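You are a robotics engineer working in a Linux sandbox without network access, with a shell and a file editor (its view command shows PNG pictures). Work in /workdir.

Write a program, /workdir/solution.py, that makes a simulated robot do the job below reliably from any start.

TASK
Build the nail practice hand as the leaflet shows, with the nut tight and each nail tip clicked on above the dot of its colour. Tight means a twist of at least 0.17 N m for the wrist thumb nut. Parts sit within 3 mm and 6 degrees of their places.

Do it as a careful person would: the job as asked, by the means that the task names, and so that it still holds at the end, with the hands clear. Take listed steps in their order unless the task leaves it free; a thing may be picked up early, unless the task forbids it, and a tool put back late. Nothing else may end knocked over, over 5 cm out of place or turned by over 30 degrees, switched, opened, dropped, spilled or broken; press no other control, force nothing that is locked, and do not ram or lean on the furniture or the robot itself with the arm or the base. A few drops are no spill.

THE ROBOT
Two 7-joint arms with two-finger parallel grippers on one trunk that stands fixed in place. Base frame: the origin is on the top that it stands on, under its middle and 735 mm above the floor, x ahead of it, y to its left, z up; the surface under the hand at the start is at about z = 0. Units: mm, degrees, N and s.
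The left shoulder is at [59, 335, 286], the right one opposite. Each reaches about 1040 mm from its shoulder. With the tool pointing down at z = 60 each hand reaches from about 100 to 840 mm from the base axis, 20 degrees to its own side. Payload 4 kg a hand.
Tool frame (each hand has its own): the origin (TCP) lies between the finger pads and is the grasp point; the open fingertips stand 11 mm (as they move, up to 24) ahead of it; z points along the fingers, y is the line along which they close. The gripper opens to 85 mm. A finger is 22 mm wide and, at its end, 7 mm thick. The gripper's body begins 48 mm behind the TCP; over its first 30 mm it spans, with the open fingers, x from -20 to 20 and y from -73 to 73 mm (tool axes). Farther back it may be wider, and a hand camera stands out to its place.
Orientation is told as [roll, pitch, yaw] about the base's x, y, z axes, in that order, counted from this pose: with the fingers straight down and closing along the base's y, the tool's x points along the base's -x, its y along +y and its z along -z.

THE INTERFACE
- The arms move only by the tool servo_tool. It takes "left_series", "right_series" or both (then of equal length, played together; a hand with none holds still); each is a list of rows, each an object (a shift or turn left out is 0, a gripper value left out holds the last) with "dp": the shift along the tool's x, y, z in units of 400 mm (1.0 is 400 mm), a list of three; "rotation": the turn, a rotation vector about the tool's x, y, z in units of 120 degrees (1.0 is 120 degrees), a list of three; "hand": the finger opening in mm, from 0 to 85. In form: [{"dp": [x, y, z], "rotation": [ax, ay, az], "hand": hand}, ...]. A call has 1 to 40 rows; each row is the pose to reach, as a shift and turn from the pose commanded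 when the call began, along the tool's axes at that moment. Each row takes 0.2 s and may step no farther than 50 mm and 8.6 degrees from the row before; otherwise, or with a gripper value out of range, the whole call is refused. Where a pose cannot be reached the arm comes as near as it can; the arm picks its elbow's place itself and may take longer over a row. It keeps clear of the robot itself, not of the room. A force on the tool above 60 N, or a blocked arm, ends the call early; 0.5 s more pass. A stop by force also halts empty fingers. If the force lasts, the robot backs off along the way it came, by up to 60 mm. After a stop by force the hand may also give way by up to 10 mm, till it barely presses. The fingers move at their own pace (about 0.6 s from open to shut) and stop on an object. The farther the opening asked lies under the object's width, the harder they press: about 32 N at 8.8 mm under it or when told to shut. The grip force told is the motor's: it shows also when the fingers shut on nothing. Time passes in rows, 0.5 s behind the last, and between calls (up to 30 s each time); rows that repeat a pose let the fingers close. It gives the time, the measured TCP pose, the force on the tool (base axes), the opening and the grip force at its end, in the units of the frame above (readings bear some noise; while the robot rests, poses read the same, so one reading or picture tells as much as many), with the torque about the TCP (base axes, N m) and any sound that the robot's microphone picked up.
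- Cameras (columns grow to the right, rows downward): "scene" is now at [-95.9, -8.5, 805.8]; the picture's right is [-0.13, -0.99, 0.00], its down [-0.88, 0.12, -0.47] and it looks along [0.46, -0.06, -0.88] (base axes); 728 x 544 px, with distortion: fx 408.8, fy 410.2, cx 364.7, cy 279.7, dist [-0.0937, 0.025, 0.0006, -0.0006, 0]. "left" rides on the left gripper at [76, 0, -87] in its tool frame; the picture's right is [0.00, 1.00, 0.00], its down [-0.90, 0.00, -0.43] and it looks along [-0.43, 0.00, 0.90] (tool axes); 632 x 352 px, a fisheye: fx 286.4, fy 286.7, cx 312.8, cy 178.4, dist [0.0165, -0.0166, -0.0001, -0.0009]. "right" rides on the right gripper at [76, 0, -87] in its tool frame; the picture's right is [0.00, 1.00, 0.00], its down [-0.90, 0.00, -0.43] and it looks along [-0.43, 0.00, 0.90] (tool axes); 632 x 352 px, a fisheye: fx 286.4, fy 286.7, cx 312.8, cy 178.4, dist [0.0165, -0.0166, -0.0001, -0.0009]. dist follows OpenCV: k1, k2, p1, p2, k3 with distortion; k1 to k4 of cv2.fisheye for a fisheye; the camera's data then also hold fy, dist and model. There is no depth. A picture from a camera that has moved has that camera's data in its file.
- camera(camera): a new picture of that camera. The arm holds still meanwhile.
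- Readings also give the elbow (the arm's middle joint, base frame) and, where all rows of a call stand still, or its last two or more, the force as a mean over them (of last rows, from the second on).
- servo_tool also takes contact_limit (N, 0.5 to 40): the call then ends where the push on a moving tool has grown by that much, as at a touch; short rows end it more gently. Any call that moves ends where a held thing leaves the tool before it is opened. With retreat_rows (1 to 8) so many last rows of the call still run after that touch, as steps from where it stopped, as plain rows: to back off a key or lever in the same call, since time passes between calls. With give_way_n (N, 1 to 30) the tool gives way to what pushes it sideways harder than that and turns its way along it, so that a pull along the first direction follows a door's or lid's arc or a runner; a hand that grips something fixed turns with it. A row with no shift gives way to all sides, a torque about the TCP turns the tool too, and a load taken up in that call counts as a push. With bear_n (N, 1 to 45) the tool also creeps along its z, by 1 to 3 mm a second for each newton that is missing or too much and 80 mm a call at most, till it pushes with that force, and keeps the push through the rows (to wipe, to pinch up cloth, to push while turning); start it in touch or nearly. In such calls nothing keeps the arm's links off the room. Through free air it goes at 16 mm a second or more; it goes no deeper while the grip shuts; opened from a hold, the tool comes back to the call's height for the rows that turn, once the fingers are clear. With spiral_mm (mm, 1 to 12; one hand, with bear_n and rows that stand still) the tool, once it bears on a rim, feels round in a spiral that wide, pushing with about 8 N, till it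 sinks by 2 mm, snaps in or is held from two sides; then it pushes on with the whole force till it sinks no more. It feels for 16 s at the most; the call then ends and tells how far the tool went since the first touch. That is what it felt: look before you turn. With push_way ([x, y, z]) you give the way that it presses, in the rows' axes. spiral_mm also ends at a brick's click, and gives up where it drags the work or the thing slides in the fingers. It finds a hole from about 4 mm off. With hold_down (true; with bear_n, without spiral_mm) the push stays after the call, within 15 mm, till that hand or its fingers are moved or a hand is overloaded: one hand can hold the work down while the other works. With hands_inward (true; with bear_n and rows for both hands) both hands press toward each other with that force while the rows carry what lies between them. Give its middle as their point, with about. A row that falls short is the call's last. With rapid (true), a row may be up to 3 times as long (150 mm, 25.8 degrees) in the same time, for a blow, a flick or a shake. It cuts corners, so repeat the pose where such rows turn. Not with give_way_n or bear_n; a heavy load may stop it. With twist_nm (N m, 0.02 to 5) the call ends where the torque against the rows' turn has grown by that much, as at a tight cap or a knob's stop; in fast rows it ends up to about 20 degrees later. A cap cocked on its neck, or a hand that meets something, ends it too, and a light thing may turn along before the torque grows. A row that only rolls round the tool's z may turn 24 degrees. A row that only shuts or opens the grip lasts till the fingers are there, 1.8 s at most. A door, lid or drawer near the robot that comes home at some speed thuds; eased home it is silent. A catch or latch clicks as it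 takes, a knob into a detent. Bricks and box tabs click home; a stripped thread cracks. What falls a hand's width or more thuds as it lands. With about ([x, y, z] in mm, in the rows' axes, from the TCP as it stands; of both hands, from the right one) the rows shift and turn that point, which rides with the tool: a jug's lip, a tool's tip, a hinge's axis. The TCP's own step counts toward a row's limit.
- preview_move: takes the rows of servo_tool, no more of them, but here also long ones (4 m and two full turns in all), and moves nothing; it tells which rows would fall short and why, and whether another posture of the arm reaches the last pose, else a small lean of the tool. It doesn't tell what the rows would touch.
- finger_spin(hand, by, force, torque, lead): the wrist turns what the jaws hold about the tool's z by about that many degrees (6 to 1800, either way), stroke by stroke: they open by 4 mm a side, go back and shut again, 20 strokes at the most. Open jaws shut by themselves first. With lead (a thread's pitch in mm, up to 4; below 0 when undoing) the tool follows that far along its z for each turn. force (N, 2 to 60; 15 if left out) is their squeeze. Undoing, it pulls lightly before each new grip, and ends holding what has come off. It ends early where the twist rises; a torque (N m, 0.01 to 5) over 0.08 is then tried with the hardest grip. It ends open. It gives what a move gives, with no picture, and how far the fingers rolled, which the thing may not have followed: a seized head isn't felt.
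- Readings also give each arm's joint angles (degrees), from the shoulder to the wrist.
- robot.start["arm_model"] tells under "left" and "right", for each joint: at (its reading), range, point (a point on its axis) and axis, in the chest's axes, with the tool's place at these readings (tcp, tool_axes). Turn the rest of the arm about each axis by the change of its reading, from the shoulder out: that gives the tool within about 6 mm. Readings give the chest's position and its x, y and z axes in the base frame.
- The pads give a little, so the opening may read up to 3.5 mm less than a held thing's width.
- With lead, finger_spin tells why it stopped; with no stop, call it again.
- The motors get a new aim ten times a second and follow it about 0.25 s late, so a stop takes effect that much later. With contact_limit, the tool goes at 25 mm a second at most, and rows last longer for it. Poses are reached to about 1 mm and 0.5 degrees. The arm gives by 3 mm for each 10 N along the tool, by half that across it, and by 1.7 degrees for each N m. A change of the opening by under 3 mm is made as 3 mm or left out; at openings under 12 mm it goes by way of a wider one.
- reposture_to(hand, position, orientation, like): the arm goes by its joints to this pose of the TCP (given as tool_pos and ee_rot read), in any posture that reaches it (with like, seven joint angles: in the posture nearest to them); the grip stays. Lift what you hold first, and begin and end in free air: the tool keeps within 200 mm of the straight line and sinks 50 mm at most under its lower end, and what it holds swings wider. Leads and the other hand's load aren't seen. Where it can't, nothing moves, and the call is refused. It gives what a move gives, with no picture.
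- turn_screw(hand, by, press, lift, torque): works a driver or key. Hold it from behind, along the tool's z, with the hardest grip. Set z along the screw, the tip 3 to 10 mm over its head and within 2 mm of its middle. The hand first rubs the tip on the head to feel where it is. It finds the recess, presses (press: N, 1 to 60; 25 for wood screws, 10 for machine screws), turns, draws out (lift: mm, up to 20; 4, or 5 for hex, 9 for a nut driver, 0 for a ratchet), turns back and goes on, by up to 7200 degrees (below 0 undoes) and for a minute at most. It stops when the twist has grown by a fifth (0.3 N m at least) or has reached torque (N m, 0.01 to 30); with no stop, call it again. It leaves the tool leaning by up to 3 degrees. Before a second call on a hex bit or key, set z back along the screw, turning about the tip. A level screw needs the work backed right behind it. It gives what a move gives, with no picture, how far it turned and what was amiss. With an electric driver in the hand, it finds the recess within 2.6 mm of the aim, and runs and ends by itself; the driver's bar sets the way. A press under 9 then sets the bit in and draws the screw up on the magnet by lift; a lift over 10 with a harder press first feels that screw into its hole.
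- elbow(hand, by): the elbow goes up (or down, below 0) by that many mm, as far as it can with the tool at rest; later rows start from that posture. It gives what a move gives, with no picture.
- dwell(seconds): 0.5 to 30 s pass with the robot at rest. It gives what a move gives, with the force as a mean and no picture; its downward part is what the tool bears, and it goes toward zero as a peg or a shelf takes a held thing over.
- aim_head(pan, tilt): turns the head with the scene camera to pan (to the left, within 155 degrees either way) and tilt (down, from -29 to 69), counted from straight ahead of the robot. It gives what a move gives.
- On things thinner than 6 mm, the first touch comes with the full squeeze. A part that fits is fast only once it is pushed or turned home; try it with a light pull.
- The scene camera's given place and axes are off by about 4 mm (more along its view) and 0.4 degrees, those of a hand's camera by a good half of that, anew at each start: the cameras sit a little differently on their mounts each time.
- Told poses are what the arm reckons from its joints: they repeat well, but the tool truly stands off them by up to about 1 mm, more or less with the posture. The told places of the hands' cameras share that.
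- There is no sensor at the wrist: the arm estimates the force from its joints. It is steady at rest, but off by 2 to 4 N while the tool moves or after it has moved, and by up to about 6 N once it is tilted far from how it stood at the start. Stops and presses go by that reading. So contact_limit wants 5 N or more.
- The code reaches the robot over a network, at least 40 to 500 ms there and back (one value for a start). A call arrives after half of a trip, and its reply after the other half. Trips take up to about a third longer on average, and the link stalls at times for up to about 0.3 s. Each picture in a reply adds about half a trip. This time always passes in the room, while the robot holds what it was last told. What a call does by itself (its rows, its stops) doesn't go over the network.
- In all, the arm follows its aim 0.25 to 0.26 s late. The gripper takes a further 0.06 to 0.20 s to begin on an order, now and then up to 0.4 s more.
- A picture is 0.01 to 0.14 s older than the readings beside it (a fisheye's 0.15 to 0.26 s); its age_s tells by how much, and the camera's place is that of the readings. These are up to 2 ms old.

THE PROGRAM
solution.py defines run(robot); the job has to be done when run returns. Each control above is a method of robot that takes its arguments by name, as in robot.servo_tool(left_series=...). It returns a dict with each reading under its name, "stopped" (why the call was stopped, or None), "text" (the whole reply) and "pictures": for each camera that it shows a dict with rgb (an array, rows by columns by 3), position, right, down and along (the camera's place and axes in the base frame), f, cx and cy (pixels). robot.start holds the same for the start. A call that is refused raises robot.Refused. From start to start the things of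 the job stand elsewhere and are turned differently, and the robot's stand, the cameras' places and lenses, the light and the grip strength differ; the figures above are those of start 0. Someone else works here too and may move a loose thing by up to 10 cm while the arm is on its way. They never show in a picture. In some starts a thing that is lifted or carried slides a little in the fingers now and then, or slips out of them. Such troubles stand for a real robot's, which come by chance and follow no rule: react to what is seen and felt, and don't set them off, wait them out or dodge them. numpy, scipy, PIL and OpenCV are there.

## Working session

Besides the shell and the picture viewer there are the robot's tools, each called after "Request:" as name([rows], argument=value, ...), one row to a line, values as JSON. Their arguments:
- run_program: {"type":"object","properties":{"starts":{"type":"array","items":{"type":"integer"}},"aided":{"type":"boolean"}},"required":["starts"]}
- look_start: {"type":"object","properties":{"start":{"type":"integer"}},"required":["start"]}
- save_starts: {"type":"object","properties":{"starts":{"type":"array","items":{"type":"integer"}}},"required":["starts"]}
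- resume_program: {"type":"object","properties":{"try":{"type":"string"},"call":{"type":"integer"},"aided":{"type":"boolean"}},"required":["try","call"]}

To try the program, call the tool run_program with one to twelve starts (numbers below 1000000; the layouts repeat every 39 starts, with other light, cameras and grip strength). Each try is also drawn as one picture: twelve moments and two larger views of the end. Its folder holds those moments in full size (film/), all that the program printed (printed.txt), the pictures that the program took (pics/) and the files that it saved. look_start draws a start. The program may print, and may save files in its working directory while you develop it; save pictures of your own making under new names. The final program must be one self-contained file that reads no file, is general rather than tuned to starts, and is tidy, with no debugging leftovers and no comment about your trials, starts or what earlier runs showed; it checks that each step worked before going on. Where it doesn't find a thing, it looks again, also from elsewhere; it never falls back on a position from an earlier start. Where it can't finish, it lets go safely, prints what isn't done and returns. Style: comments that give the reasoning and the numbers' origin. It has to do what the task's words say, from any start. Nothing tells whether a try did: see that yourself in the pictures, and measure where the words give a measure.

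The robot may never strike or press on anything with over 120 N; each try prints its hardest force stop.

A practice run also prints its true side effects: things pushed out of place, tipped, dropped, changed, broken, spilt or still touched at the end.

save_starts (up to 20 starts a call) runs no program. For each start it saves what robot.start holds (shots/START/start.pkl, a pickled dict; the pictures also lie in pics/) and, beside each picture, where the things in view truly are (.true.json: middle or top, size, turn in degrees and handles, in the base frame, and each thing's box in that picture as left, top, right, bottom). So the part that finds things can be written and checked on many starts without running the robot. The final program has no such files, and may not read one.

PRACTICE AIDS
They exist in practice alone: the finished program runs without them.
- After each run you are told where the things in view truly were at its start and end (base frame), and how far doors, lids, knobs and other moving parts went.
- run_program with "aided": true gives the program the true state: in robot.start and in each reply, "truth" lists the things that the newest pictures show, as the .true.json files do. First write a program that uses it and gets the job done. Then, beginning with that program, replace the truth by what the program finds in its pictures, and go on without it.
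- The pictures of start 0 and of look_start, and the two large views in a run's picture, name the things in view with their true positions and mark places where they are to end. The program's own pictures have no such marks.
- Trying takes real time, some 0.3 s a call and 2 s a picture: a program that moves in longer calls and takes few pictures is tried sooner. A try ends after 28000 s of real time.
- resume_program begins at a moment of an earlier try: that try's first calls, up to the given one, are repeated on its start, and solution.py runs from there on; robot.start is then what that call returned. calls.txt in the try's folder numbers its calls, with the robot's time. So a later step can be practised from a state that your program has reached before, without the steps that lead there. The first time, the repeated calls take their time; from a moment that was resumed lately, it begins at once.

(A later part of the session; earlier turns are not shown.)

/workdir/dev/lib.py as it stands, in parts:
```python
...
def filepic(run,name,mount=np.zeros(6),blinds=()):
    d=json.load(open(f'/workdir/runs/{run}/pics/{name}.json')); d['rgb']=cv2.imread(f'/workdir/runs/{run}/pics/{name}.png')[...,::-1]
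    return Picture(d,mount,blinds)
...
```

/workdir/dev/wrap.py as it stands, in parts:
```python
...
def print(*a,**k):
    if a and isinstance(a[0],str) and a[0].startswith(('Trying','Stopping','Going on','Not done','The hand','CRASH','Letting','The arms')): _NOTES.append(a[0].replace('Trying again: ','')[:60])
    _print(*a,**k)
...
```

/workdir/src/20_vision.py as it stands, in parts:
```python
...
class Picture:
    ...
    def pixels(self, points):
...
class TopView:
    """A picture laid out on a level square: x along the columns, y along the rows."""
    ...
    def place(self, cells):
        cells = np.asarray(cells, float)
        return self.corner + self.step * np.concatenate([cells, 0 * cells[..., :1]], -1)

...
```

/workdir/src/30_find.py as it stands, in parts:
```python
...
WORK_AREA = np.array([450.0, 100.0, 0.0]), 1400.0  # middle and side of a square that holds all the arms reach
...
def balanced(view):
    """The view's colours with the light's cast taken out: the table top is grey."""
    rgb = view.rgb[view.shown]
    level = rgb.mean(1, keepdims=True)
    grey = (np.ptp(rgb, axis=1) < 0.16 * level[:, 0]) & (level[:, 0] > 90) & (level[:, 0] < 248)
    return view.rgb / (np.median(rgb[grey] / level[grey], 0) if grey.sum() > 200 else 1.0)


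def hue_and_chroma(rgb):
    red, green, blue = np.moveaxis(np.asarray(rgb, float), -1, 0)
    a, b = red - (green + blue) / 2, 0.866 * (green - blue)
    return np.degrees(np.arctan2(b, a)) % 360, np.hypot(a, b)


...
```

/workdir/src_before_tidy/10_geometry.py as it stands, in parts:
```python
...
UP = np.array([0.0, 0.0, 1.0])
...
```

```bash
cd /workdir; cat src/70_skills.py src/60_grips.py
```

```text
# --------------------------------------------------------------------------
# Handling the loose parts
# --------------------------------------------------------------------------
HOVER = 40.0  # over a hold: the pads clear the parts, and the camera still sees them large


def fit_either_way(pictures, part, guess):
    found = fit_lying(pictures, part.kind, guess)
    if part.kind in TIPS and part.either_way:
        turned = fit_lying(pictures, part.kind, levelled(found.pose, guess.p[2]) * HALF_TURN)
        print(f"  ways {merit(found):.3f} {merit(turned):.3f}")  # DEV
        return turned if merit(turned) > merit(found) + 0.02 else found
    return found


def measure_lying(cell, part, views):
    """Measure a loose part from close by; what turns out to be something else is struck off the list."""
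    guess = levelled(part.pose, cell.ground(part.pose.p))
    views = cell.masked(views, guess.p, part)
    for pictures in (views, views[1:], views[:1]):  # a lamp's reflection can wash the part out in one of them
        found = fit_either_way(pictures, part, guess)
        print("  located", part.kind, show(found.pose), f"{found.match:.2f} {found.seen:.2f} {found.scatter:.2f}", tru(part.kind, part.pose.p))  # DEV
        if found.match > least_match(part.kind, 0) - 0.15 and (pictures is views or found.seen > 0.8):
            break
    else:
        cell.forget(part, mirage=True)
        raise Outdated(f"the {part.kind} is not where it was")
    part.pose = flat(*found.pose.p, guess.yaw if part.kind == "nut" else found.pose.yaw)  # the nut is round
    part.score = found.match
    clear = [picture for picture in pictures if picture.shows(part.pose.out(footprint(part.kind))).all()]
    if part.kind in TIPS and clear:
        gaps = colour_gaps(tip_colour(clear[0], part.pose))
        likeliest = min((kind for kind in TIPS if kind in cell.wanted()), key=gaps.get)
        print("  colour", {k: round(float(v), 1) for k, v in gaps.items() if v < 2})  # DEV
        if gaps[likeliest] < gaps[part.kind] - 0.5:
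            part.kind = likeliest
            raise Outdated(f"seen from close by, this is the {likeliest}")
    lying = levelled(part.pose, guess.p[2])
    if part.upside_down:
        part.pose = lying
    elif part.kind in cell.astray and shows_socket(clear, part.kind, lying):
        part.pose, part.upside_down = lying, True
        raise Outdated(f"the {part.kind} lies on its dome")


def measure_askew(cell, part, pictures):
    guess, lean = rolled(part.pose, part.roll), 0.05 if part.kind in TIPS else 2.0
    found = fit(pictures, SHAPES[part.kind], guess, [3, 3, 2, lean, lean, 4], reach=4)
    print("  askew", part.kind, guess.step_to(found.pose), f"{found.match:.2f} {found.seen:.2f}", tru(part.kind, part.pose.p))  # DEV
    if found.match < LEAST_ASKEW - 0.1:
        cell.forget(part, mirage=True)
        raise Outdated(f"the {part.kind} is not where it was")
    part.lie_askew(found.pose)


def locate(cell, part, hold, opening):
    """Measure a loose part and what lies round it, and end hovering over the hold."""
    planned = part.pose
    pictures = cell.two_views(hold.arm, (planned * hold.tool).raised(HOVER), planned.out(points_of(part.kind)), opening)
    take_stock(cell, pictures[0], but=part)
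    try:
        (measure_askew if part.askew else measure_lying)(cell, part, pictures)
    except Outdated:
        hold.arm.setbacks.append(hold.arm.aim.R)  # the fault may lie with this view of it
        raise
    if differ(planned, part.pose, 4, 8):
        raise Outdated(f"the {part.kind} lies otherwise than planned for")


def lower(arm, goal, limit=8.0):
    """Go down to the goal till something is met. Gives the height left to go."""
    if arm.aim.p[2] - goal.p[2] > 22:
        arm.line(goal.raised(16), contact_limit=limit + 6, step=20.0)
    if arm.pose.p[2] - goal.p[2] < 22:
        arm.line(goal, step=4.0, rest=1, contact_limit=limit)
    return arm.pose.p[2] - goal.p[2]


def withdraw(arm, height=HOVER):
    arm.line(arm.pose.raised(height), rest=1, step=15.0)


def roomy_opening(cell, part, pose, hold):
    """As wide as the things round the part allow."""
    play = next((play for play in (14, 10) if jaw_gap(cell, part, pose * hold.tool, hold.width, play) > 1.5), 6)
    return min(hold.width + play, WIDE_OPEN)


def grasp(cell, part, hold):
    """Close the jaws on a loose part, measure how it sits between them, and lift it."""
    arm = hold.arm
    arm.follow([arm.aim] * 3, opening=max(hold.width - 15, 0), pressing=True)  # 9 mm under it gives the full grip
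    if abs(arm.opening - hold.width) > 2.5:
        cell.forget(part, mirage=True)
        raise Trouble(f"the jaws closed to {arm.opening} mm on the {part.kind}")
    if not part.overturned:  # closing shifts and turns the part only toward the middle between the jaws
        spread = [0.5, 2, 0.05, 0.05, 0.05, 0.3 if part.kind in TIPS else 4]  # too little of a tip shows its turn
        found = cell.measure([cell.photo(arm)], part, part.pose, spread, 3, axes=turn_z(arm.pose.yaw))
        print("  gripped", arm.opening, arm.reading("gripper_force"), part.pose.step_to(found.pose), f"{found.match:.2f}")  # DEV
        part.pose = found.pose
    cell.forget(part)
    arm.held, arm.grip, part.pose = part, arm.opening, arm.pose.inverse() * part.pose
    arm.line(arm.aim.raised(HOVER), step=12.0)


def pick(cell, part, hold):
    """Take a part from where it lies."""
    arm = hold.arm
    locate(cell, part, hold, roomy_opening(cell, part, part.pose, hold))
    if not usable(cell, part, part.pose, [hold], margin=0.2):
        raise Outdated(f"there is no room for the jaws beside the {part.kind}")
    arm.set_jaws(roomy_opening(cell, part, part.pose, hold))
    tool = part.pose * hold.tool
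    if lower(arm, tool) > 1.5:
        raise Trouble(f"the jaws don't get down beside the {part.kind}")
    print("  at grip", tool.step_to(arm.pose), arm.force)  # DEV
    if part.kind in TIPS:  # pictures tell its height to a millimetre only, a touch on the ground to a third of that
        arm.line(tool.raised(-3.5), step=2.0, rest=1, pressing=True)
        rise = (arm.lowest(arm.pose, arm.opening) - part.pose.p[2]) * UP
        print("  ground", rise[2].round(1), arm.force, round(part.pose.p[2], 1))  # DEV
        part.pose = part.pose.shifted(rise)
        arm.line(tool.shifted(rise), rest=2, pressing=True)
    cell.taken_from = part.pose
    grasp(cell, part, hold)


def in_hand(arm, picture):
    """Measure the held part anew: it may have slid along the pads, or swung between them. Gives the match."""
    part, solids = arm.held, SHAPES[arm.held.kind]
    picture, guess, axes = picture.without(solids), arm.pose * part.pose, turn_z(arm.pose.yaw)
    # A tip shifts by a millimetre or so as it is lifted, and is too small for a picture to tell its height and pitch.
    creep, swing = (2.0, 0.1) if part.kind in TIPS else (0.4, 1.0)
    found = fit([picture], solids, guess, [creep, 0.6, 0.2 * swing, 0.5, swing, 1], reach=2, axes=axes)
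    slid = fit([picture], solids, guess, [5, 1, 2 * swing, 1, 8 * swing, 2], reach=8, axes=axes)
    slid = fit([picture], solids, slid.pose, [2, 1, swing, 1, 4 * swing, 1], reach=2.5, axes=axes)
    for f in (found, slid): d = guess.step_to(f.pose); print("  in hand", d[:3] @ axes, d[3:] @ axes, f"{f.match:.2f} {f.seen:.2f} {f.scatter:.2f}", show(f.pose), tru(part.kind, guess.p))  # DEV
    if slid.match > found.match + 0.12:
        found = slid
    part.pose = arm.pose.inverse() * found.pose
    return found.match


def let_go(arm, play):
    """Take off any push, then open the jaws a little. Gives the part, with its pose in the base frame."""
    part, tool = arm.held, arm.pose
    if np.linalg.norm(arm.aim.p - tool.p) > 2:
        arm.line(tool, rest=1, pressing=True)
    arm.held, part.pose = None, tool * part.pose
    arm.follow([tool] * 3, opening=min(arm.grip + play, WIDE_OPEN), pressing=True)
    return part


def put_down(cell, arm, pose):
    cell.go(arm, pose.raised(HOVER) * arm.held.pose.inverse())
    if not arm.held.overturned:
        in_hand(arm, cell.photo(arm))
    lower(arm, pose.raised(-1.5) * arm.held.pose.inverse(), limit=6.0)
    part = let_go(arm, 8.0)
    part.pose = levelled(part.pose, pose.p[2])
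    cell.loose.append(part)
    withdraw(arm)


def turn_over(cell, arm):
    """Stand the held part on its end in a tray, 25 degrees toward its underside, and let it topple."""
    part = arm.held
    length, held = np.ptp(points_of(part.kind)[:, 1]), rolled(part.pose, 180 if part.upside_down else part.roll)
    way = -np.sign(held.R[2, 1])  # along the part's y: the end that points away from the gripper goes down
    standing = flat(0, 0, 0).nudged(np.array([0, 0, 0, 65 * way, 0, 0])) * held.inverse()
    standing = standing.raised(TRAY_FLOOR + 3 - arm.lowest(standing, arm.grip))
    landing = footprint(part.kind) + (0, 0.3 * length * way, TRAY_FLOOR)

    def cost_of(spot):
        tool = spot * standing
        if cell.gap(spot.out(landing)) < 9 or jaw_gap(cell, None, tool, arm.grip, length) < 1:
            return np.inf
        return max(arm.discomfort(tool), arm.discomfort(tool.raised(HOVER))) + np.linalg.norm(tool.p - arm.pose.p) / 30

    spot = min((tray.pose * flat(x, y, 0, yaw) for tray in cell.trays
                for x in range(-80, 81, 40) for y in (-60, 0, 60) for yaw in range(0, 360, 30)), key=cost_of)
    if np.isinf(cost_of(spot)):
        raise Trouble(f"there is no room to turn the {part.kind} over")
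    cell.go(arm, (spot * standing).raised(HOVER))
    lower(arm, spot * standing)
    let_go(arm, length)
    cell.last_seen[part.kind] = spot.p
    if part.kind == "nut":  # so thick, it falls back onto its rim, and no look would tell which face is its top
        cell.loose.append(Part("nut", spot * flat(0, -15 * way, TRAY_FLOOR + 4, -90 * way), askew=True, roll=90.0))
    withdraw(arm)


def push(cell, arm, unloaded, force, most=np.inf):
    """Push straight down till the force is reached, a snap is heard, or the tool has sunk by `most`."""
    snaps, start = cell.snaps, arm.pose
    for _ in range(14):
        load = arm.force - unloaded
        if cell.snaps > snaps or load[2] > force - 2 or start.p[2] - arm.pose.p[2] > most:
            break
        # The arm gives 3.3 N a mm at most. It also bends sideways under load, which would jam a fit if not followed.
        shift = np.r_[0.2 * load[:2], -np.clip((force - load[2]) / 3.3, 1.5, 4)]
        arm.line(arm.aim.shifted(shift), step=1.5, rest=2, pressing=True)
        print("  push", arm.pose.p, arm.force - unloaded, cell.snaps - snaps)  # DEV


def slide(cell, part, hold, goal):
    """Slide a part by pressing on it: the pads hold on it better than it does on the ground."""
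    arm = hold.arm
    locate(cell, part, hold, hold.width)
    start, top, goal = part.pose, part.pose * hold.tool, levelled(goal, part.pose.p[2])
    if lower(arm, top.raised(3)) > 2:
        raise Trouble(f"the jaws meet something over the {part.kind}")
    unloaded = arm.force
    arm.line(top.raised(-3 if part.kind in TIPS else -4), step=2.0, rest=2, pressing=True)  # the arm gives: some 5 N
    path = between(start, goal, 6.0, 2.0)
    if part.kind in LARGE:
        push(cell, arm, unloaded, 12.0)  # so that its own weight adds little to its friction
        if abs(wrap(goal.yaw - start.yaw)) > 0.3 * np.linalg.norm(goal.p - start.p):
            # On the spot the ground resists a turn more than the pads can, but hardly while the part goes in circles.
            path = [pose.shifted(np.clip(cell.gap(pose.out(footprint(part.kind)), but=part) - 2, 0, 7) * toward(45 * k))
                    for k, pose in enumerate(path)]
    print("  pressed", top.step_to(arm.pose), arm.force - unloaded)  # DEV
    pressed = start.inverse() * arm.aim
    rows = [pose * pressed for pose in path + [goal] * 3]
    for k in range(0, len(rows), 40):
        if arm.follow(rows[k:k + 40], pressing=True):
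            break
    print("  slid", start.step_to(goal), arm.force - unloaded)  # DEV
    withdraw(arm)
    part.pose = goal
    cell.forget(part)  # it may have lagged behind
    glance(cell, goal.p, 220)
    print("  now", show(goal), tru(part.kind, goal.p))  # DEV


class Clamp:
    """The back between both hands. `frame` is the pose that they are told to hold it at."""

    def __init__(self, cell, part, holds):
        self.cell, self.part, self.holds, self.frame = cell, part, holds, part.pose
        self.arms = [hold.arm for hold in holds]
        middles = [hold.tool.out((0, 0, fingertip_reach(hold.width))) * (1, 1, 0) for hold in holds]
        inward = (middles[1] - middles[0]) / np.linalg.norm(middles[1] - middles[0])
        self.inward, self.gap = [inward, -inward], CLAMP_PLAY
        self.unloaded = None  # the force readings before the hands close in
        self.fell_short = False

    def tools(self, frame, gap):
        return [frame * hold.tool.shifted(-gap * way) for hold, way in zip(self.holds, self.inward)]

    def move(self, frame, gap=None, step=12.0, **options):
        frames = between(self.frame, frame, step, 3.0)
        stages = list(zip(frames, np.linspace(self.gap, self.gap if gap is None else gap, len(frames) + 1)[1:]))
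        for k in range(0, len(stages), 30):
            self.frame, self.gap = stages[k:k + 30][-1]
            rows = [self.tools(*stage) for stage in stages[k:k + 30]] + [self.tools(self.frame, self.gap)] * 3
            series = {f"{arm.side}_series": arm.rows(poses) for arm, poses in zip(self.arms, zip(*rows))}
            stopped = self.cell.call("servo_tool", **series, **options)["stopped"]
            self.fell_short |= "out of reach" in self.cell.readings["text"]
            for arm, tool in zip(self.arms, rows[-1]):
                arm.aim = arm.pose if stopped else tool
            if stopped:
                raise Trouble(f"the hands were stopped round the back: {stopped}")
        print("  clamp", show(frame), round(self.gap, 1), *[(arm.aim.step_to(arm.pose), arm.force) for arm in self.arms])  # DEV

    def squeeze(self):
        return np.mean([(unloaded - arm.force) @ (self.frame.R @ way)
                        for arm, unloaded, way in zip(self.arms, self.unloaded, self.inward)])

    def take(self):
        (lead, mate), cell, part = self.arms, self.cell, self.part
        locate(cell, part, self.holds[0], CLAMP_OPENING)
        if not all(usable(cell, part, part.pose, [hold], play=0, margin=2.0) for hold in self.holds):
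            raise Outdated("there is no room for the jaws beside the back")
        self.frame = part.pose.raised(HOVER)
        near, far = self.tools(self.frame, self.gap)
        lead.line(near)
        approaches = self.tools(self.frame.raised(25), 30.0)[1], far  # the roomier one may be out of reach
        if not any(mate.travel(tool, CLAMP_OPENING) for tool in approaches):
            raise Trouble(f"the {mate.side} arm finds no way to the back")
        mate.line(far)
        self.move(part.pose.raised(14))
        self.move(part.pose, step=4.0, contact_limit=10)
        self.unloaded = [arm.force for arm in self.arms]
        for gap in (-3.0, -6.0, -8.0, -10.0):  # the arms give by about half a millimetre a newton
            self.move(self.frame, gap=gap)
            print("  squeeze", round(self.squeeze(), 1))  # DEV
            if self.squeeze() > 13:
                break
        found = cell.measure([cell.photo(lead)], part, part.pose, level_spread(2, height=0.05, turn=3), reach=4)
        print("  clamped", part.pose.step_to(found.pose), f"{found.match:.2f} {found.seen:.2f}")  # DEV
        if self.squeeze() < 6 or found.match < 0.45:
            self.open()
            raise Trouble("the hands get no hold of the back")
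        cell.forget(part)
        cell.taken_from = self.frame
        lead.held, lead.grip, part.pose = part, 0.0, lead.pose.inverse() * found.pose

    def carry(self, goal):
        """To over the goal, by way of the carrying height."""
        path = carry_poses(self.frame, goal)
        self.move(path[0])
        self.sight()
        self.move(path[-1])

    def sight(self):
        """(true pose of the back, picture)."""
        lead, solids = self.arms[0], SHAPES["back"]
        picture, guess = self.cell.photo(lead), lead.pose * self.part.pose
        found = fit([picture.without(solids)], solids, guess, [2, 2, 2, 2, 2, 2], reach=5)
        print("  back", guess.step_to(found.pose), f"{found.match:.2f} {found.seen:.2f} squeeze {self.squeeze():.0f}", show(found.pose), tru("back", found.pose.p))  # DEV
        if self.fell_short:
            raise Trouble("an arm doesn't reach all the way with the back")
        if found.match < 0.4 or found.pose.tilt > 12 or differ(found.pose, self.frame, 12, 8):
            raise Trouble("the back has slipped between the hands")
        self.part.pose = lead.pose.inverse() * found.pose
        return found.pose, picture

    def put_back(self):
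        path = carry_poses(self.frame, self.cell.taken_from)
        try:
            for pose in (path[0], path[-1], self.cell.taken_from.raised(3)):
                self.move(pose)
        finally:
            self.open()

    def open(self):
        self.arms[0].held = None
        self.move(self.frame, gap=CLAMP_PLAY)
        self.move(self.frame.raised(50))


# --------------------------------------------------------------------------
# Ways to hold the parts: pinched, pressed from above to slide them, or clamped between both hands
# --------------------------------------------------------------------------
@dataclass(eq=False)
class Hold:
    arm: Arm
    tool: Pose  # in the part's frame
    width: float  # between the jaws
    cost: float
    mounts: bool = True  # else it is good only for setting the part down elsewhere

    def winds_up(self, pose):
        """Whether the last joint is near its stop with the part at this pose; it can't turn on past it."""
        return abs(spin_of(self.arm.side, pose * self.tool)) > 155


@dataclass
class Pinch:
    spot: tuple  # between the jaws, in the part's frame
    across: float  # direction in which the jaws close
    width: float
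    low: float  # the jaws touch from this height over the part's underside ...
    high: float  # ... up to this one
    lean: float  # the most that the tool may lean
    cost: float = 0.0

    def tool(self, heading, lean):
        """The tool in the part's frame, with the touching piece of the pads centred on the spot."""
        tool = tool_pose((0, 0, 0), self.across + heading, lean)
        pad = tool.out([(x, 0, fingertip_reach(self.width) - z) for x in range(-11, 12, 2) for z in range(0, 30, 2)])
        rise = self.low - pad[:, 2].min()
        middle = pad[pad[:, 2] + rise <= self.high].mean(0)
        return tool.shifted((self.spot[0] - middle[0], self.spot[1] - middle[1], rise))


def waist_of(kind):
    """Where a finger is highest and has room for the jaws: between the palm and the cradle."""
    return 0.0, ring_of(kind)[1] - 0.45 * FINGER_SIZES[kind][0]


# The higher pinches clear a tray's rim. The back has none: it is wider than the jaws open,
# and they squeeze it out where it tapers.
PINCHES = {
    "palm": [Pinch((-10.4, -16.0), 0, 75.5, LEDGE + 2, BLOCK_TOP, 30)],  # the block, in front of the thumb's peg
    "back": [],
    "nut": [Pinch((0, 0), across, 24.5, low, 14.0, 60, low - 3) for across in range(0, 180, 30) for low in (3.0, 6.5)],
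    **{kind: [Pinch(waist_of(kind), 0, width, 3.0, 13.0, 40), Pinch(waist_of(kind), 0, width, 6.5, 13.0, 20, 4)]
       for kind, (_, width) in FINGER_SIZES.items()},
    **{kind: [Pinch((0, 1.0), 0, 14.3, 0.7, 5.0, 40)] for kind in TIPS},
}
# Spot on the top, opening of the jaws (wide apart they also turn the part), most lean.
PRESSES = {
    "palm": ((-8, 14, BLOCK_TOP), 56.0, 60), "back": ((0, -3, BACK_TOP), 70.0, 60), "nut": ((0, 0, 14.0), 0.0, 60),
    **{kind: ((*waist_of(kind), 16.0), 0.0, 40) for kind in FINGER_SIZES},
    **{kind: ((0, 0, 8.0), 0.0, 40) for kind in TIPS},
}
# Direction, and offset from the middle, of the lines along which the back has opposite sides within 10 degrees.
CLAMP_LINES = [(0, 0), (170, 0), (160, 0), (110, -3), (100, 0), (90, 3), (80, 6), (70, 8), (60, 12)]
CLAMP_OPENING, CLAMP_PLAY = 16.0, 7.0
# (lean toward the back, roll along its edge): with more, a jaw's corner would ride over the 12 mm edge.
CLAMP_SLANTS = [(lean, side * roll) for lean, rolls in ((0, (8, 14, 20)), (5, (14,)), (10, (8,)), (15, (4,)))
                for roll in rolls for side in (1, -1)] + [(0, 0), (10, 0), (20, 0)]
LEANS = (0, 10, -10, 20, -20, 30, -30, 40, 50, 58)


def pinches(cell, kind):
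    """The nut is spun about the tool's own axis, and a tip pushed straight home: a leaning hold won't mount them."""
    most, dislike = (0, 0.2) if kind == "nut" else (20, 0.4) if kind in TIPS else (90, 0.2)
    return [Hold(arm, pinch.tool(heading, lean), pinch.width, pinch.cost + dislike * abs(lean), abs(lean) <= most)
            for pinch in PINCHES[kind] for heading in (90, -90) for lean in LEANS if abs(lean) <= pinch.lean
            for arm in cell.arms]


def turning_pinches(cell, part):
    """Holds on an overturned part, leaning as far as the gripper's bulk allows."""
    pinch, ways = replace(PINCHES[part.kind][0], high=points_of(part.kind)[:, 2].max()), [(90, 65), (-90, 65)]
    if part.on_side and part.kind in FINGER_SIZES:  # taken by the very end, it can fall clear of the lower jaw
        spot = 3 * -np.sign(part.roll), FINGER_SIZES[part.kind][0] / 2
        pinch, ways = replace(pinch, spot=spot, width=RING_TOP), [(-90, 45), (-90, 65)]
    return [Hold(arm, pinch.tool(*way), pinch.width, 0.0) for way in ways for arm in cell.arms]


def presses(cell, kind):
    spot, opening, most = PRESSES[kind]
    holds = []
    for heading, lean in itertools.product(range(0, 360, 15), [lean for lean in LEANS if abs(lean) <= most]):
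        tool = tool_pose((0, 0, 0), heading, lean)
        jaws = tool.out(jaw_points(opening))
        touch = jaws[jaws[:, 2] < jaws[:, 2].min() + 0.1].mean(0)
        holds += [Hold(arm, tool.shifted(spot - touch), opening, abs(lean) / 5) for arm in cell.arms]
    return holds


def clamps(arm, direction, offset):
    """Holds on one edge of the back: both jaws of a hand touch it with their sides, like a V block."""
    sides, out = ConvexHull(HAND_OUTLINE).equations, toward(direction)
    ahead = sides[sides[:, :2] @ out[:2] > 1e-6]
    starts = [(0, -3, 0) + (offset + way * (CLAMP_OPENING + JAW_THICK) / 2) * toward(direction + 90) for way in (-1, 1)]
    ends = np.array([p - out * np.max((ahead[:, :2] @ p[:2] + ahead[:, 2]) / (ahead[:, :2] @ out[:2])) for p in starts])
    normal, holds = bearing(ends[1] - ends[0]) - 90, []
    for (lean, roll), camera_in in itertools.product(CLAMP_SLANTS, (True, False)):
        tool = tool_pose((0, 0, 0), normal + 180, lean) if camera_in else tool_pose((0, 0, 0), normal, -lean)
        tool = tool.nudged(np.r_[0, 0, 0, roll * toward(normal)])
        jaws = tool.out(jaw_points(CLAMP_OPENING))
        touch = tool.out((-JAW_WIDTH / 2 * (-1) ** camera_in, 0, fingertip_reach(CLAMP_OPENING)))
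        shift = (ends.mean(0) - touch) * (1, 1, 0) + (1.0 - jaws[:, 2].min()) * UP
        holds.append(Hold(arm, tool.shifted(shift), CLAMP_OPENING, lean / 10 + abs(roll) / 4, camera_in))
    return holds


def jaw_gap(cell, part, tool, width, play):
    """Between other things and the jaws, from `play` wider than their hold to closed on it."""
    points = tool.out(np.vstack([jaw_points(min(width + play, WIDE_OPEN)), jaw_points(width)]))
    balls, below = gripper_balls(width)[2:], np.vstack([circle(0, 0, -0.8, 0.6, 6), -UP])
    body = (tool.out(balls[:, :3])[:, None] + balls[:, 3:, None] * below).reshape(-1, 3)
    # The body comes down among the parts only where the tool leans far; its balls are some 3 mm too large.
    return cell.gap(np.vstack([points, body[body[:, 2] < 30] + 3 * UP]), but=part)


def usable(cell, part, pose, holds, play=6.0, margin=1.0):
    """The holds that an arm can take or leave with the part at this pose, easiest first."""
    found = []
    for hold in holds:
        tool, opening = pose * hold.tool, min(hold.width + 2 * play, WIDE_OPEN)
        cost = hold.arm.discomfort(tool, opening)
        if np.isfinite(cost):
            cost = max(cost, hold.arm.discomfort(tool.raised(45), opening))
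        if np.isfinite(cost) and jaw_gap(cell, part, tool, hold.width, play) > margin:
            found.append(replace(hold, cost=hold.cost + cost))
    return sorted(found, key=lambda hold: hold.cost)
```

```bash
cd /workdir; cat runs/060_start26/printed.txt | cut -c1-200 | head -30; cat runs/060_start31/printed.txt | cut -c1-200| head -30; cat runs/060_start30/printed.txt | cut -c1-200 | head
```

```text
Trying again: the right arm finds no way to [220. 368.  67.].
Trying again: the right arm finds no way to [219. 368.  67.].
Trying again: the right arm finds no way to [219. 368.  67.].
Trying again: the right arm finds no way to [219. 368.  67.].
Trying again: the right arm finds no way to [219. 368.  67.].
Trying again: the right arm finds no way to [219. 368.  67.].
Trying again: the right arm finds no way to [219. 368.  67.].
Stopping: the nut could not be put on.
Not done: nut, red tip, white tip, pink tip, purple tip, teal tip.
Trying again: the little finger has slipped out of the jaws.
Trying again: the little finger has slipped out of the jaws.
Trying again: the little finger has slipped out of the jaws.
Trying again: the jaws closed to 18.5 mm on the little finger.
Trying again: the jaws closed to 18.5 mm on the little finger.
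Trying again: the jaws closed to 18.9 mm on the little finger.
Trying again: the jaws closed to 18.9 mm on the little finger.
Stopping: the little finger could not be put on.
Not done: little finger, finger, thumb, finger, long finger, back, nut, red tip, white tip, pink tip, purple tip, teal tip.
Looking again: the leaflet, the rest or a tray is not to be seen.
Looking again: the leaflet, the rest or a tray is not to be seen.
Looking again: the leaflet, the rest or a tray is not to be seen.
Stopping: the leaflet, the rest or a tray is not to be seen.
Not done: palm, thumb, finger, long finger, finger, little finger, back, nut, red tip, pink tip, purple tip, teal tip, white tip.
```

```bash
cd /workdir/dev; export OMP_NUM_THREADS=1 OPENBLAS_NUM_THREADS=1; ls ../runs/060_start30/pics | grep png | tr '\n' ' '; cat ../src/55_look.py | sed -n 1,205p
```

```text
000_left.png 000_right.png 000_scene.png 011_scene.png 014_scene.png 017_scene.png 020_scene.png 023_scene.png 024_scene.png 027_scene.png 030_scene.png 033_scene.png 036_scene.png 037_scene.png 040_scene.png 043_scene.png 046_scene.png 049_scene.png 050_scene.png 053_scene.png 055_scene.png 057_scene.png 059_scene.png 

# --------------------------------------------------------------------------
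# Looking round: the head's camera finds the large things, the hands' cameras the parts
# --------------------------------------------------------------------------
HEAD_AIMS = [(25, 58), (-25, 58), (0, 45), (0, 66)]  # pan and tilt, where the first picture doesn't do


def scene_pictures(cell):
    yield Picture(cell.robot.camera(camera="scene")["pictures"]["scene"])
    if cell.rest is None:  # the arms hid other things when they stood at their start
        yield Picture(cell.robot.start["pictures"]["scene"])
    for pan, tilt in HEAD_AIMS:
        cell.call("aim_head", pan=pan, tilt=tilt)
        yield Picture(cell.robot.camera(camera="scene")["pictures"]["scene"])


def survey(cell):
    """Find leaflet, rest and trays, with the arms standing aside."""
    for arm in cell.arms:
        arm.park()
    built = [Solid(seat.pose.out(solid.points), solid.tint, solid.weight)
             for seat in cell.built if seat.kind not in TIPS for solid in SHAPES[seat.kind]]
    leaflet, best = (0.0, None), {}
    for picture in scene_pictures(cell):
        leaflet = max(leaflet, find_leaflet(picture), key=lambda found: found[0])
        picture = picture.behind([(leaflet[1], SHAPES["leaflet"])] if leaflet[0] > 0.8 else [])
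        rest = best_of([find_rest(picture, SHAPES["rest"] + built), *best.get("rest", [])])
        best = {kind: [best_of([found, *best.get(kind, [])])]
                for kind, found in {"rest": rest, **find_trays(picture, rest.pose)}.items()}
        print("survey", round(leaflet[0], 2), {k: (show(v[0].pose), round(v[0].match, 2)) for k, v in best.items()})  # DEV
        # Wrong finds score under 0.7 for the leaflet and about 0.5 for the others.
        if leaflet[0] > 0.8 and rest.match > 0.7 and all(found.match > 0.58 for found, in best.values()):
            break
    if leaflet[0] < 0.6 or rest.match < 0.55 or min(found.match for found, in best.values()) < 0.45:
        raise Trouble("the leaflet, the rest or a tray is not to be seen")
    cell.leaflet, rough = leaflet[1], {kind: levelled(found.pose, 0) for kind, (found,) in best.items()}
    rest = rough.pop("rest")
    # This camera is good to 20 mm only, so what the hands' cameras have measured stands unless it has moved.
    if cell.rest is None or differ(cell.rest, rest, 22, 5):
        cell.rest = rest
    known = {tray.kind: tray for tray in cell.trays if not differ(tray.pose, rough[tray.kind], 30, 180)}
    cell.trays = [known.get(kind, Part(kind, pose, score=0.0)) for kind, pose in rough.items()]
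    cell.mark_bounds()


def calibrate(cell, arm):
    """Find how a hand camera sits: the rest has to come out at one place from all round. Gives the pictures."""
    outward, views = bearing(cell.rest.p - shoulder_of(arm.side)), []
    for turn in (-110, -40, 40, 110):
        headings = outward + turn + np.array([0, -15, 15])
        tool = cell.viewpoint(arm, cell.rest.out((0, -25, REST_TOP)), 215, headings)[1]
        if tool and cell.reach(arm, tool, WIDE_OPEN):
            views.append(cell.check_rest([cell.photo(arm)]))
    sets = [found.edges[0] for found in views if not differ(found.pose, cell.rest, 12, 2)]
    if len(views) < 2:  # out of this arm's reach, which then has little use for its camera
        return []
    if len(sets) < 2:
        raise Trouble("the rest has been moved")
    # The plate's edge is blurred by its shadow, so the dots count more.
    weights = np.concatenate([edges.weights * np.where(edges.pieces == 0, 0.3, 1) for edges in sets])

    def rest_at(x):
        return cell.rest.nudged(np.r_[x[6:8], 0, 0, 0, x[8]])

    def misses(x):  # the mounts are off by about 2 mm and 0.2 degrees, and each posture by 0.4 mm
        found = []
        for edges, shift in zip(sets, x[9:].reshape(-1, 3)):
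            edges.picture.remount(x[:6])
            found.append(edges.misses(rest_at(x).shifted(shift)))
        return np.r_[np.concatenate(found) * np.sqrt(weights) / 0.5, x[:3] / 2, x[3:6] / 0.2, x[9:] / 0.4]

    x = least_squares(misses, np.zeros(9 + 3 * len(sets)), loss="soft_l1", x_scale=0.1).x
    arm.mount, cell.rest = x[:6], rest_at(x)
    print("mount", arm.side, len(sets), x[:9].round(2))  # DEV
    return [edges.picture for edges in sets]


def read_dots(cell, pictures):
    """The kind of tip for each digit. Each colour is there once, which settles red against pink."""
    gaps = []
    for *_, dot in DIGITS:
        points = cell.rest.out(circle(*dot, REST_TOP, 1.8, 8))
        colours = [picture.colours(picture.pixels(points)[None])[0] for picture in pictures
                   if picture.behind([(cell.rest, SHAPES["rest"])]).shows(points, margin=0.5).all()]
        if not colours:
            raise Trouble("a dot on the rest is not to be seen")
        gaps.append(colour_gaps(np.median(np.vstack(colours), 0)))
    print("dots", [{k: round(float(v), 1) for k, v in g.items() if v < 2} for g in gaps])  # DEV
    return min(itertools.permutations(TIPS), key=lambda kinds: sum(gap[kind] ** 2 for gap, kind in zip(gaps, kinds)))


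def take_stock(cell, picture, but=None):
    """Bring the trays and the list of loose parts up to date with a hand camera's picture."""
    for tray in cell.trays:  # its score is how much of its outline the best view so far has matched
        if in_good_view(picture, tray.pose.out(footprint(tray.kind))).mean() > max(tray.score, 0.3):
            found = fit_near([picture], SHAPES[tray.kind], tray.pose)
            print("  tray", tray.kind, show(found.pose), f"{found.match:.2f} {found.seen:.2f}", tru("palm parts tray" if tray.kind[:4] == "gree" else "finger parts tray", tray.pose.p))  # DEV
            if found.match > 0.55 and found.match * found.seen > tray.score:
                tray.pose, tray.score = levelled(found.pose, 0), found.match * found.seen
    picture = picture.behind([(cell.rest, SHAPES["rest"][1:])]
                             + [(cell.rest * seat.pose, SHAPES[seat.kind]) for seat in cell.built])
    seen = [part for part in find_parts(picture, cell.ground, cell.wanted())
            if cell.beyond_bounds(part.pose.p) < 0 and not cell.is_mirage(part)]
    others = [part for part in cell.loose if part is not but]
    # A part is gone where the picture would surely show it; where it is seen anew, the new sighting counts.
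    unseen = [part for part in others
              if part.askew or not in_good_view(picture, part.pose.out(footprint(part.kind)), 300).all()
              or fit([picture], SHAPES[part.kind], part.pose, level_spread(2, 1, 3)).match
              > least_match(part.kind, 0) - 0.1]
    cell.last_seen.update({part.kind: part.pose.p for part in others})
    ranked = sorted(seen + unseen, key=lambda part: -part.score - 0.1 * (part in seen))
    cell.loose = apart([but, *ranked] if but else ranked)
    cell.mark_bounds()
    print("  stock", [(part.kind, part.pose.p[:2].round().tolist(), round(float(part.score), 2)) for part in seen], "dropped", [part.kind for part in others if not any(q.kind == part.kind for q in cell.loose)])  # DEV


def glance(cell, point, distance):
    """Take stock round a point. Gives the picture, or None if no arm gets a view."""
    picture = cell.look_at(point, distance)
    if picture:
        take_stock(cell, picture)
    return picture


def how_it_lies(pictures, part, kinds):
    """(kind, fit) of a part that may have fallen. A finger may turn out to be another of these kinds."""
    def best(guesses):
        fits = [(kind, fit_askew(pictures, kind, guess, range(-27, 28, 9))) for kind, guess in guesses]
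        return max(fits, key=lambda pair: merit(pair[1]) - (pair[1].seen < 0.7))

    if part.kind == "nut":
        return best((part.kind, pose) for pose in (part.pose, *guess_on_rim(part.pose)))
    if part.kind not in FINGER_SIZES:  # rolling shifts a tip's middle by half its thickness
        sides = [rolled(part.pose * flat(4 * side, 0, 0), 90 * side) for side in (1, -1) if part.kind in TIPS]
        return best((part.kind, pose) for pose in (part.pose, *sides))
    pose = best((part.kind, rolled(pose, roll)) for pose in (part.pose, part.pose * HALF_TURN)
                for roll in (0, 90, 180, 270))[1].pose
    return best((kind, pose * flat(*end * (ring_of(part.kind) - ring_of(kind))))
                for kind in FINGER_SIZES if kind in kinds for end in (1, -1)[:1 + (kind != part.kind)])


def examine(cell, part, pictures=()):
    """Find out from two sides how a part lies that may have fallen. Gives whether it is what it was taken for."""
    places = [part.pose.p + side * 35 * toward(part.pose.yaw) for side in (1, -1)]
    pictures = [*pictures, *filter(None, (cell.look_at(place, 190) for place in places))]
    if not pictures:
        return True
    kind, found = how_it_lies(pictures, part, cell.wanted())
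    ground = cell.ground(found.pose.p)
    level = fit_lying(pictures, kind, levelled(found.pose, ground))
    print("  examined", kind, show(found.pose), f"{found.match:.2f} {found.seen:.2f} {merit(found):.2f} level {level.match:.2f} {merit(level):.2f}", tru(kind, found.pose.p))  # DEV
    if found.match < LEAST_ASKEW or found.seen < 0.7:
        cell.forget(part, mirage=True)
        return False
    expected, part.kind, part.score = part.kind, kind, found.match
    # Two views tell a tilt to 2 degrees and a height to 2 mm; a tip on its dome looks 4 mm higher than it lies.
    off_ground = found.pose.tilt > 3.5 or found.pose.p[2] - ground > (7 if kind in TIPS else 3)
    if off_ground and merit(found) > merit(level) + 0.03:
        part.lie_askew(found.pose)
    else:
        part.pose, part.askew, part.roll = levelled(level.pose, ground), False, 0.0
        part.upside_down |= shows_socket(pictures, kind, part.pose)
    return kind == expected


def look_for_fallen(cell, picture, kind):
    for part in find_fallen(picture, kind, cell.things())[:2]:
        print("  fallen?", kind, show(part.pose), f"{part.score:.2f}")  # DEV
        if cell.is_open(part.pose.p[None], 30)[0] and not cell.is_mirage(part):  # the leaflet's foot is a pale bar, too
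            part.lie_askew(part.pose)
            cell.loose.append(part)
            found = examine(cell, part, [picture])
            cell.loose = apart(cell.loose)  # from close by it may have turned out to be a known one
            if found:
                return


def search(cell, kinds, distances):
    """Look over the table until parts of all these kinds are known, from each distance in turn.

    It begins round where a part was seen last, or else round the tray that it belongs in.
    """
    def missing():
        return next(iter(Counter(kinds) - Counter(part.kind for part in cell.loose)), None)

    grid = np.array([(x, y, 0.0) for x in range(0, 1100, 30) for y in range(-600, 800, 30)])
    unseen = dict.fromkeys(distances, grid[cell.is_open(grid, 10)])
    for within, distance in itertools.product((150, np.inf), distances):
        while kind := missing():
            points, its_tray = unseen[distance], cell.trays[kind not in (*LARGE, "nut")]
            away = np.linalg.norm(points - cell.last_seen.get(kind, its_tray.pose.p) * (1, 1, 0), axis=1)
            if not (away < within).any():
                break
            odds, spans = (away < within) / (1 + (away / 120) ** 4), cdist(points, points)
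            best = np.argmax(np.maximum(1 - spans / (0.5 * distance), 0) @ odds)
            print("search", kind, distance, points[best], len(points))  # DEV
            picture = glance(cell, points[best] + cell.ground(points[best]) * UP, distance)
            done = spans[best] < 0.2 * distance  # this much has had the best view that there is
            if picture:  # farther out a point counts as seen with room for a part round it
                room = circle(0, 0, 0, 15 + np.ptp(points_of(kind)[:, 1]) / 4, 4)
                done |= np.all([in_good_view(picture, points + shift, 1.35 * distance) for shift in room], 0)
                if kind in cell.astray and missing() == kind:
                    look_for_fallen(cell, picture, kind)
            unseen[distance] = points[~done]
```

View /workdir/runs/060_start30/pics/011_scene.png

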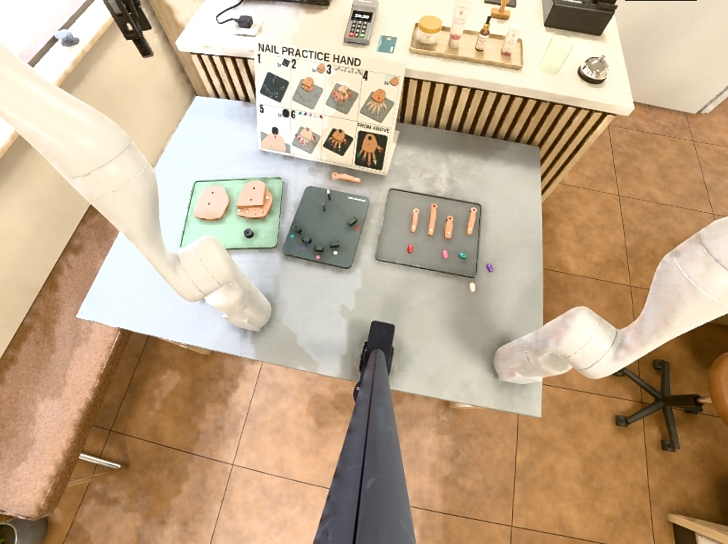

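```bash
cd /workdir/dev; export OMP_NUM_THREADS=1 OPENBLAS_NUM_THREADS=1; cat > _a.py <<'E'
from lib import *
import time
p=filepic('060_start30','011_scene')
view = TopView(p, WORK_AREA[0] + 6 * UP, WORK_AREA[1], 3.0)
b=balanced(view); print('cast',np.nanmedian(view.rgb[view.shown]/np.maximum(b[view.shown],1e-3),0))
hue,ch=hue_and_chroma(b)
P=view.place(np.indices(hue.shape).T); uv=p.pixels(P.reshape(-1,3)).reshape(*hue.shape,2)
m=(uv[...,0]>205)&(uv[...,0]<270)&(uv[...,1]>222)&(uv[...,1]<243)
print('tray hue',np.percentile(hue[m],[10,50,90]),'chroma',np.percentile(ch[m],[10,50,90]), np.median(view.rgb[m],0))
m=(uv[...,0]>110)&(uv[...,0]<170)&(uv[...,1]>280)&(uv[...,1]<310)
print('table hue',np.percentile(hue[m],[10,50,90]),'chroma',np.percentile(ch[m],[10,50,90]), np.median(view.rgb[m],0))
E
python3 _a.py; ls ../shots | tr '\n' ' '; cat data.py | head -30; ls
```

```text
cast [1.0459154  1.0191396  0.93320864]
tray hue [152.86184651 163.40409976 177.89675495] chroma [18.85281981 38.03151612 41.45575615] [208.0332  244.15625 213.54639]
table hue [216.13427922 217.54089743 219.69361547] chroma [34.4808088  35.70461077 36.98892425] [242.78516 252.55322 254.896  ]
0 1 10 11 12 13 14 15 16 17 18 19 2 20 21 22 23 24 25 3 4 5 6 7 8 9 import pickle,glob,cv2,numpy as np
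def load(path):
    L=pickle.load(open(path,'rb'))
    for e in L:
        e['P']['rgb']=cv2.imdecode(e['P']['png'],1)
    return L
RUNS={int(p.split('start')[1].split('/')[0]):p for p in sorted(glob.glob('/workdir/runs/00[8]_start*/log.pkl')+glob.glob('/workdir/runs/010_start*/log.pkl'))}
def sheet(ims,cols,path,scale=1):
    h=max(i.shape[0] for i in ims);w=max(i.shape[1] for i in ims)
    S=np.zeros((h*((len(ims)+cols-1)//cols),w*cols,3),np.uint8)
    for k,i in enumerate(ims): S[k//cols*h:k//cols*h+i.shape[0],k%cols*w:k%cols*w+i.shape[1]]=i
    if scale!=1: S=cv2.resize(S,None,fx=scale,fy=scale,interpolation=cv2.INTER_AREA if scale<1 else cv2.INTER_CUBIC)
    cv2.imwrite(path,S[...,::-1])
def label(im,t):
    im=np.ascontiguousarray(im).copy();cv2.putText(im,str(t),(3,14),0,.5,(0,0,0),3);cv2.putText(im,str(t),(3,14),0,.5,(255,255,0),1);return im
_a.py
_b.py
_j.py
_v.py
_w.py
_x.py
_y.py
_z.py
avg.py
ba.py
ba2.py
cal.py
calls.py
collect.py
data.py
drops.py
dump.py
ed.py
elbowstat.py
entry.py
force_flip.py
geo.py
handset.py
handstat.py
helpers.py
hist.py
kin.py
lay.py
leaf.py
lib.py
lib0.py
lib1.py
m1.py
m2.py
m3.py
m4.py
m5.py
restv.py
resume.py
resume2.py
sf2.py
sf3.py
sf4.py
sf5.py
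sf6.py
shapefit.py
sheet.py
sitstat.py
slips.py
t_after.py
t_aim.py
t_fall.py
t_fallplan.py
t_find.py
t_hand.py
t_how.py
t_plan.py
t_route.py
t_scene.py
t_socket.py
t_survey.py
t_tip.py
th.sh
tipaim.py
tiperr.py
tips.py
tipset.py
tipstat.py
turns.py
twist.py
undef.py
v1.py
v2.py
v3.py
verdict.py
wrap.py
x1.py
x2.py
x3.py
x4.py
x5.py
x6.py
x7.py
xbase.py
xl.sh
```

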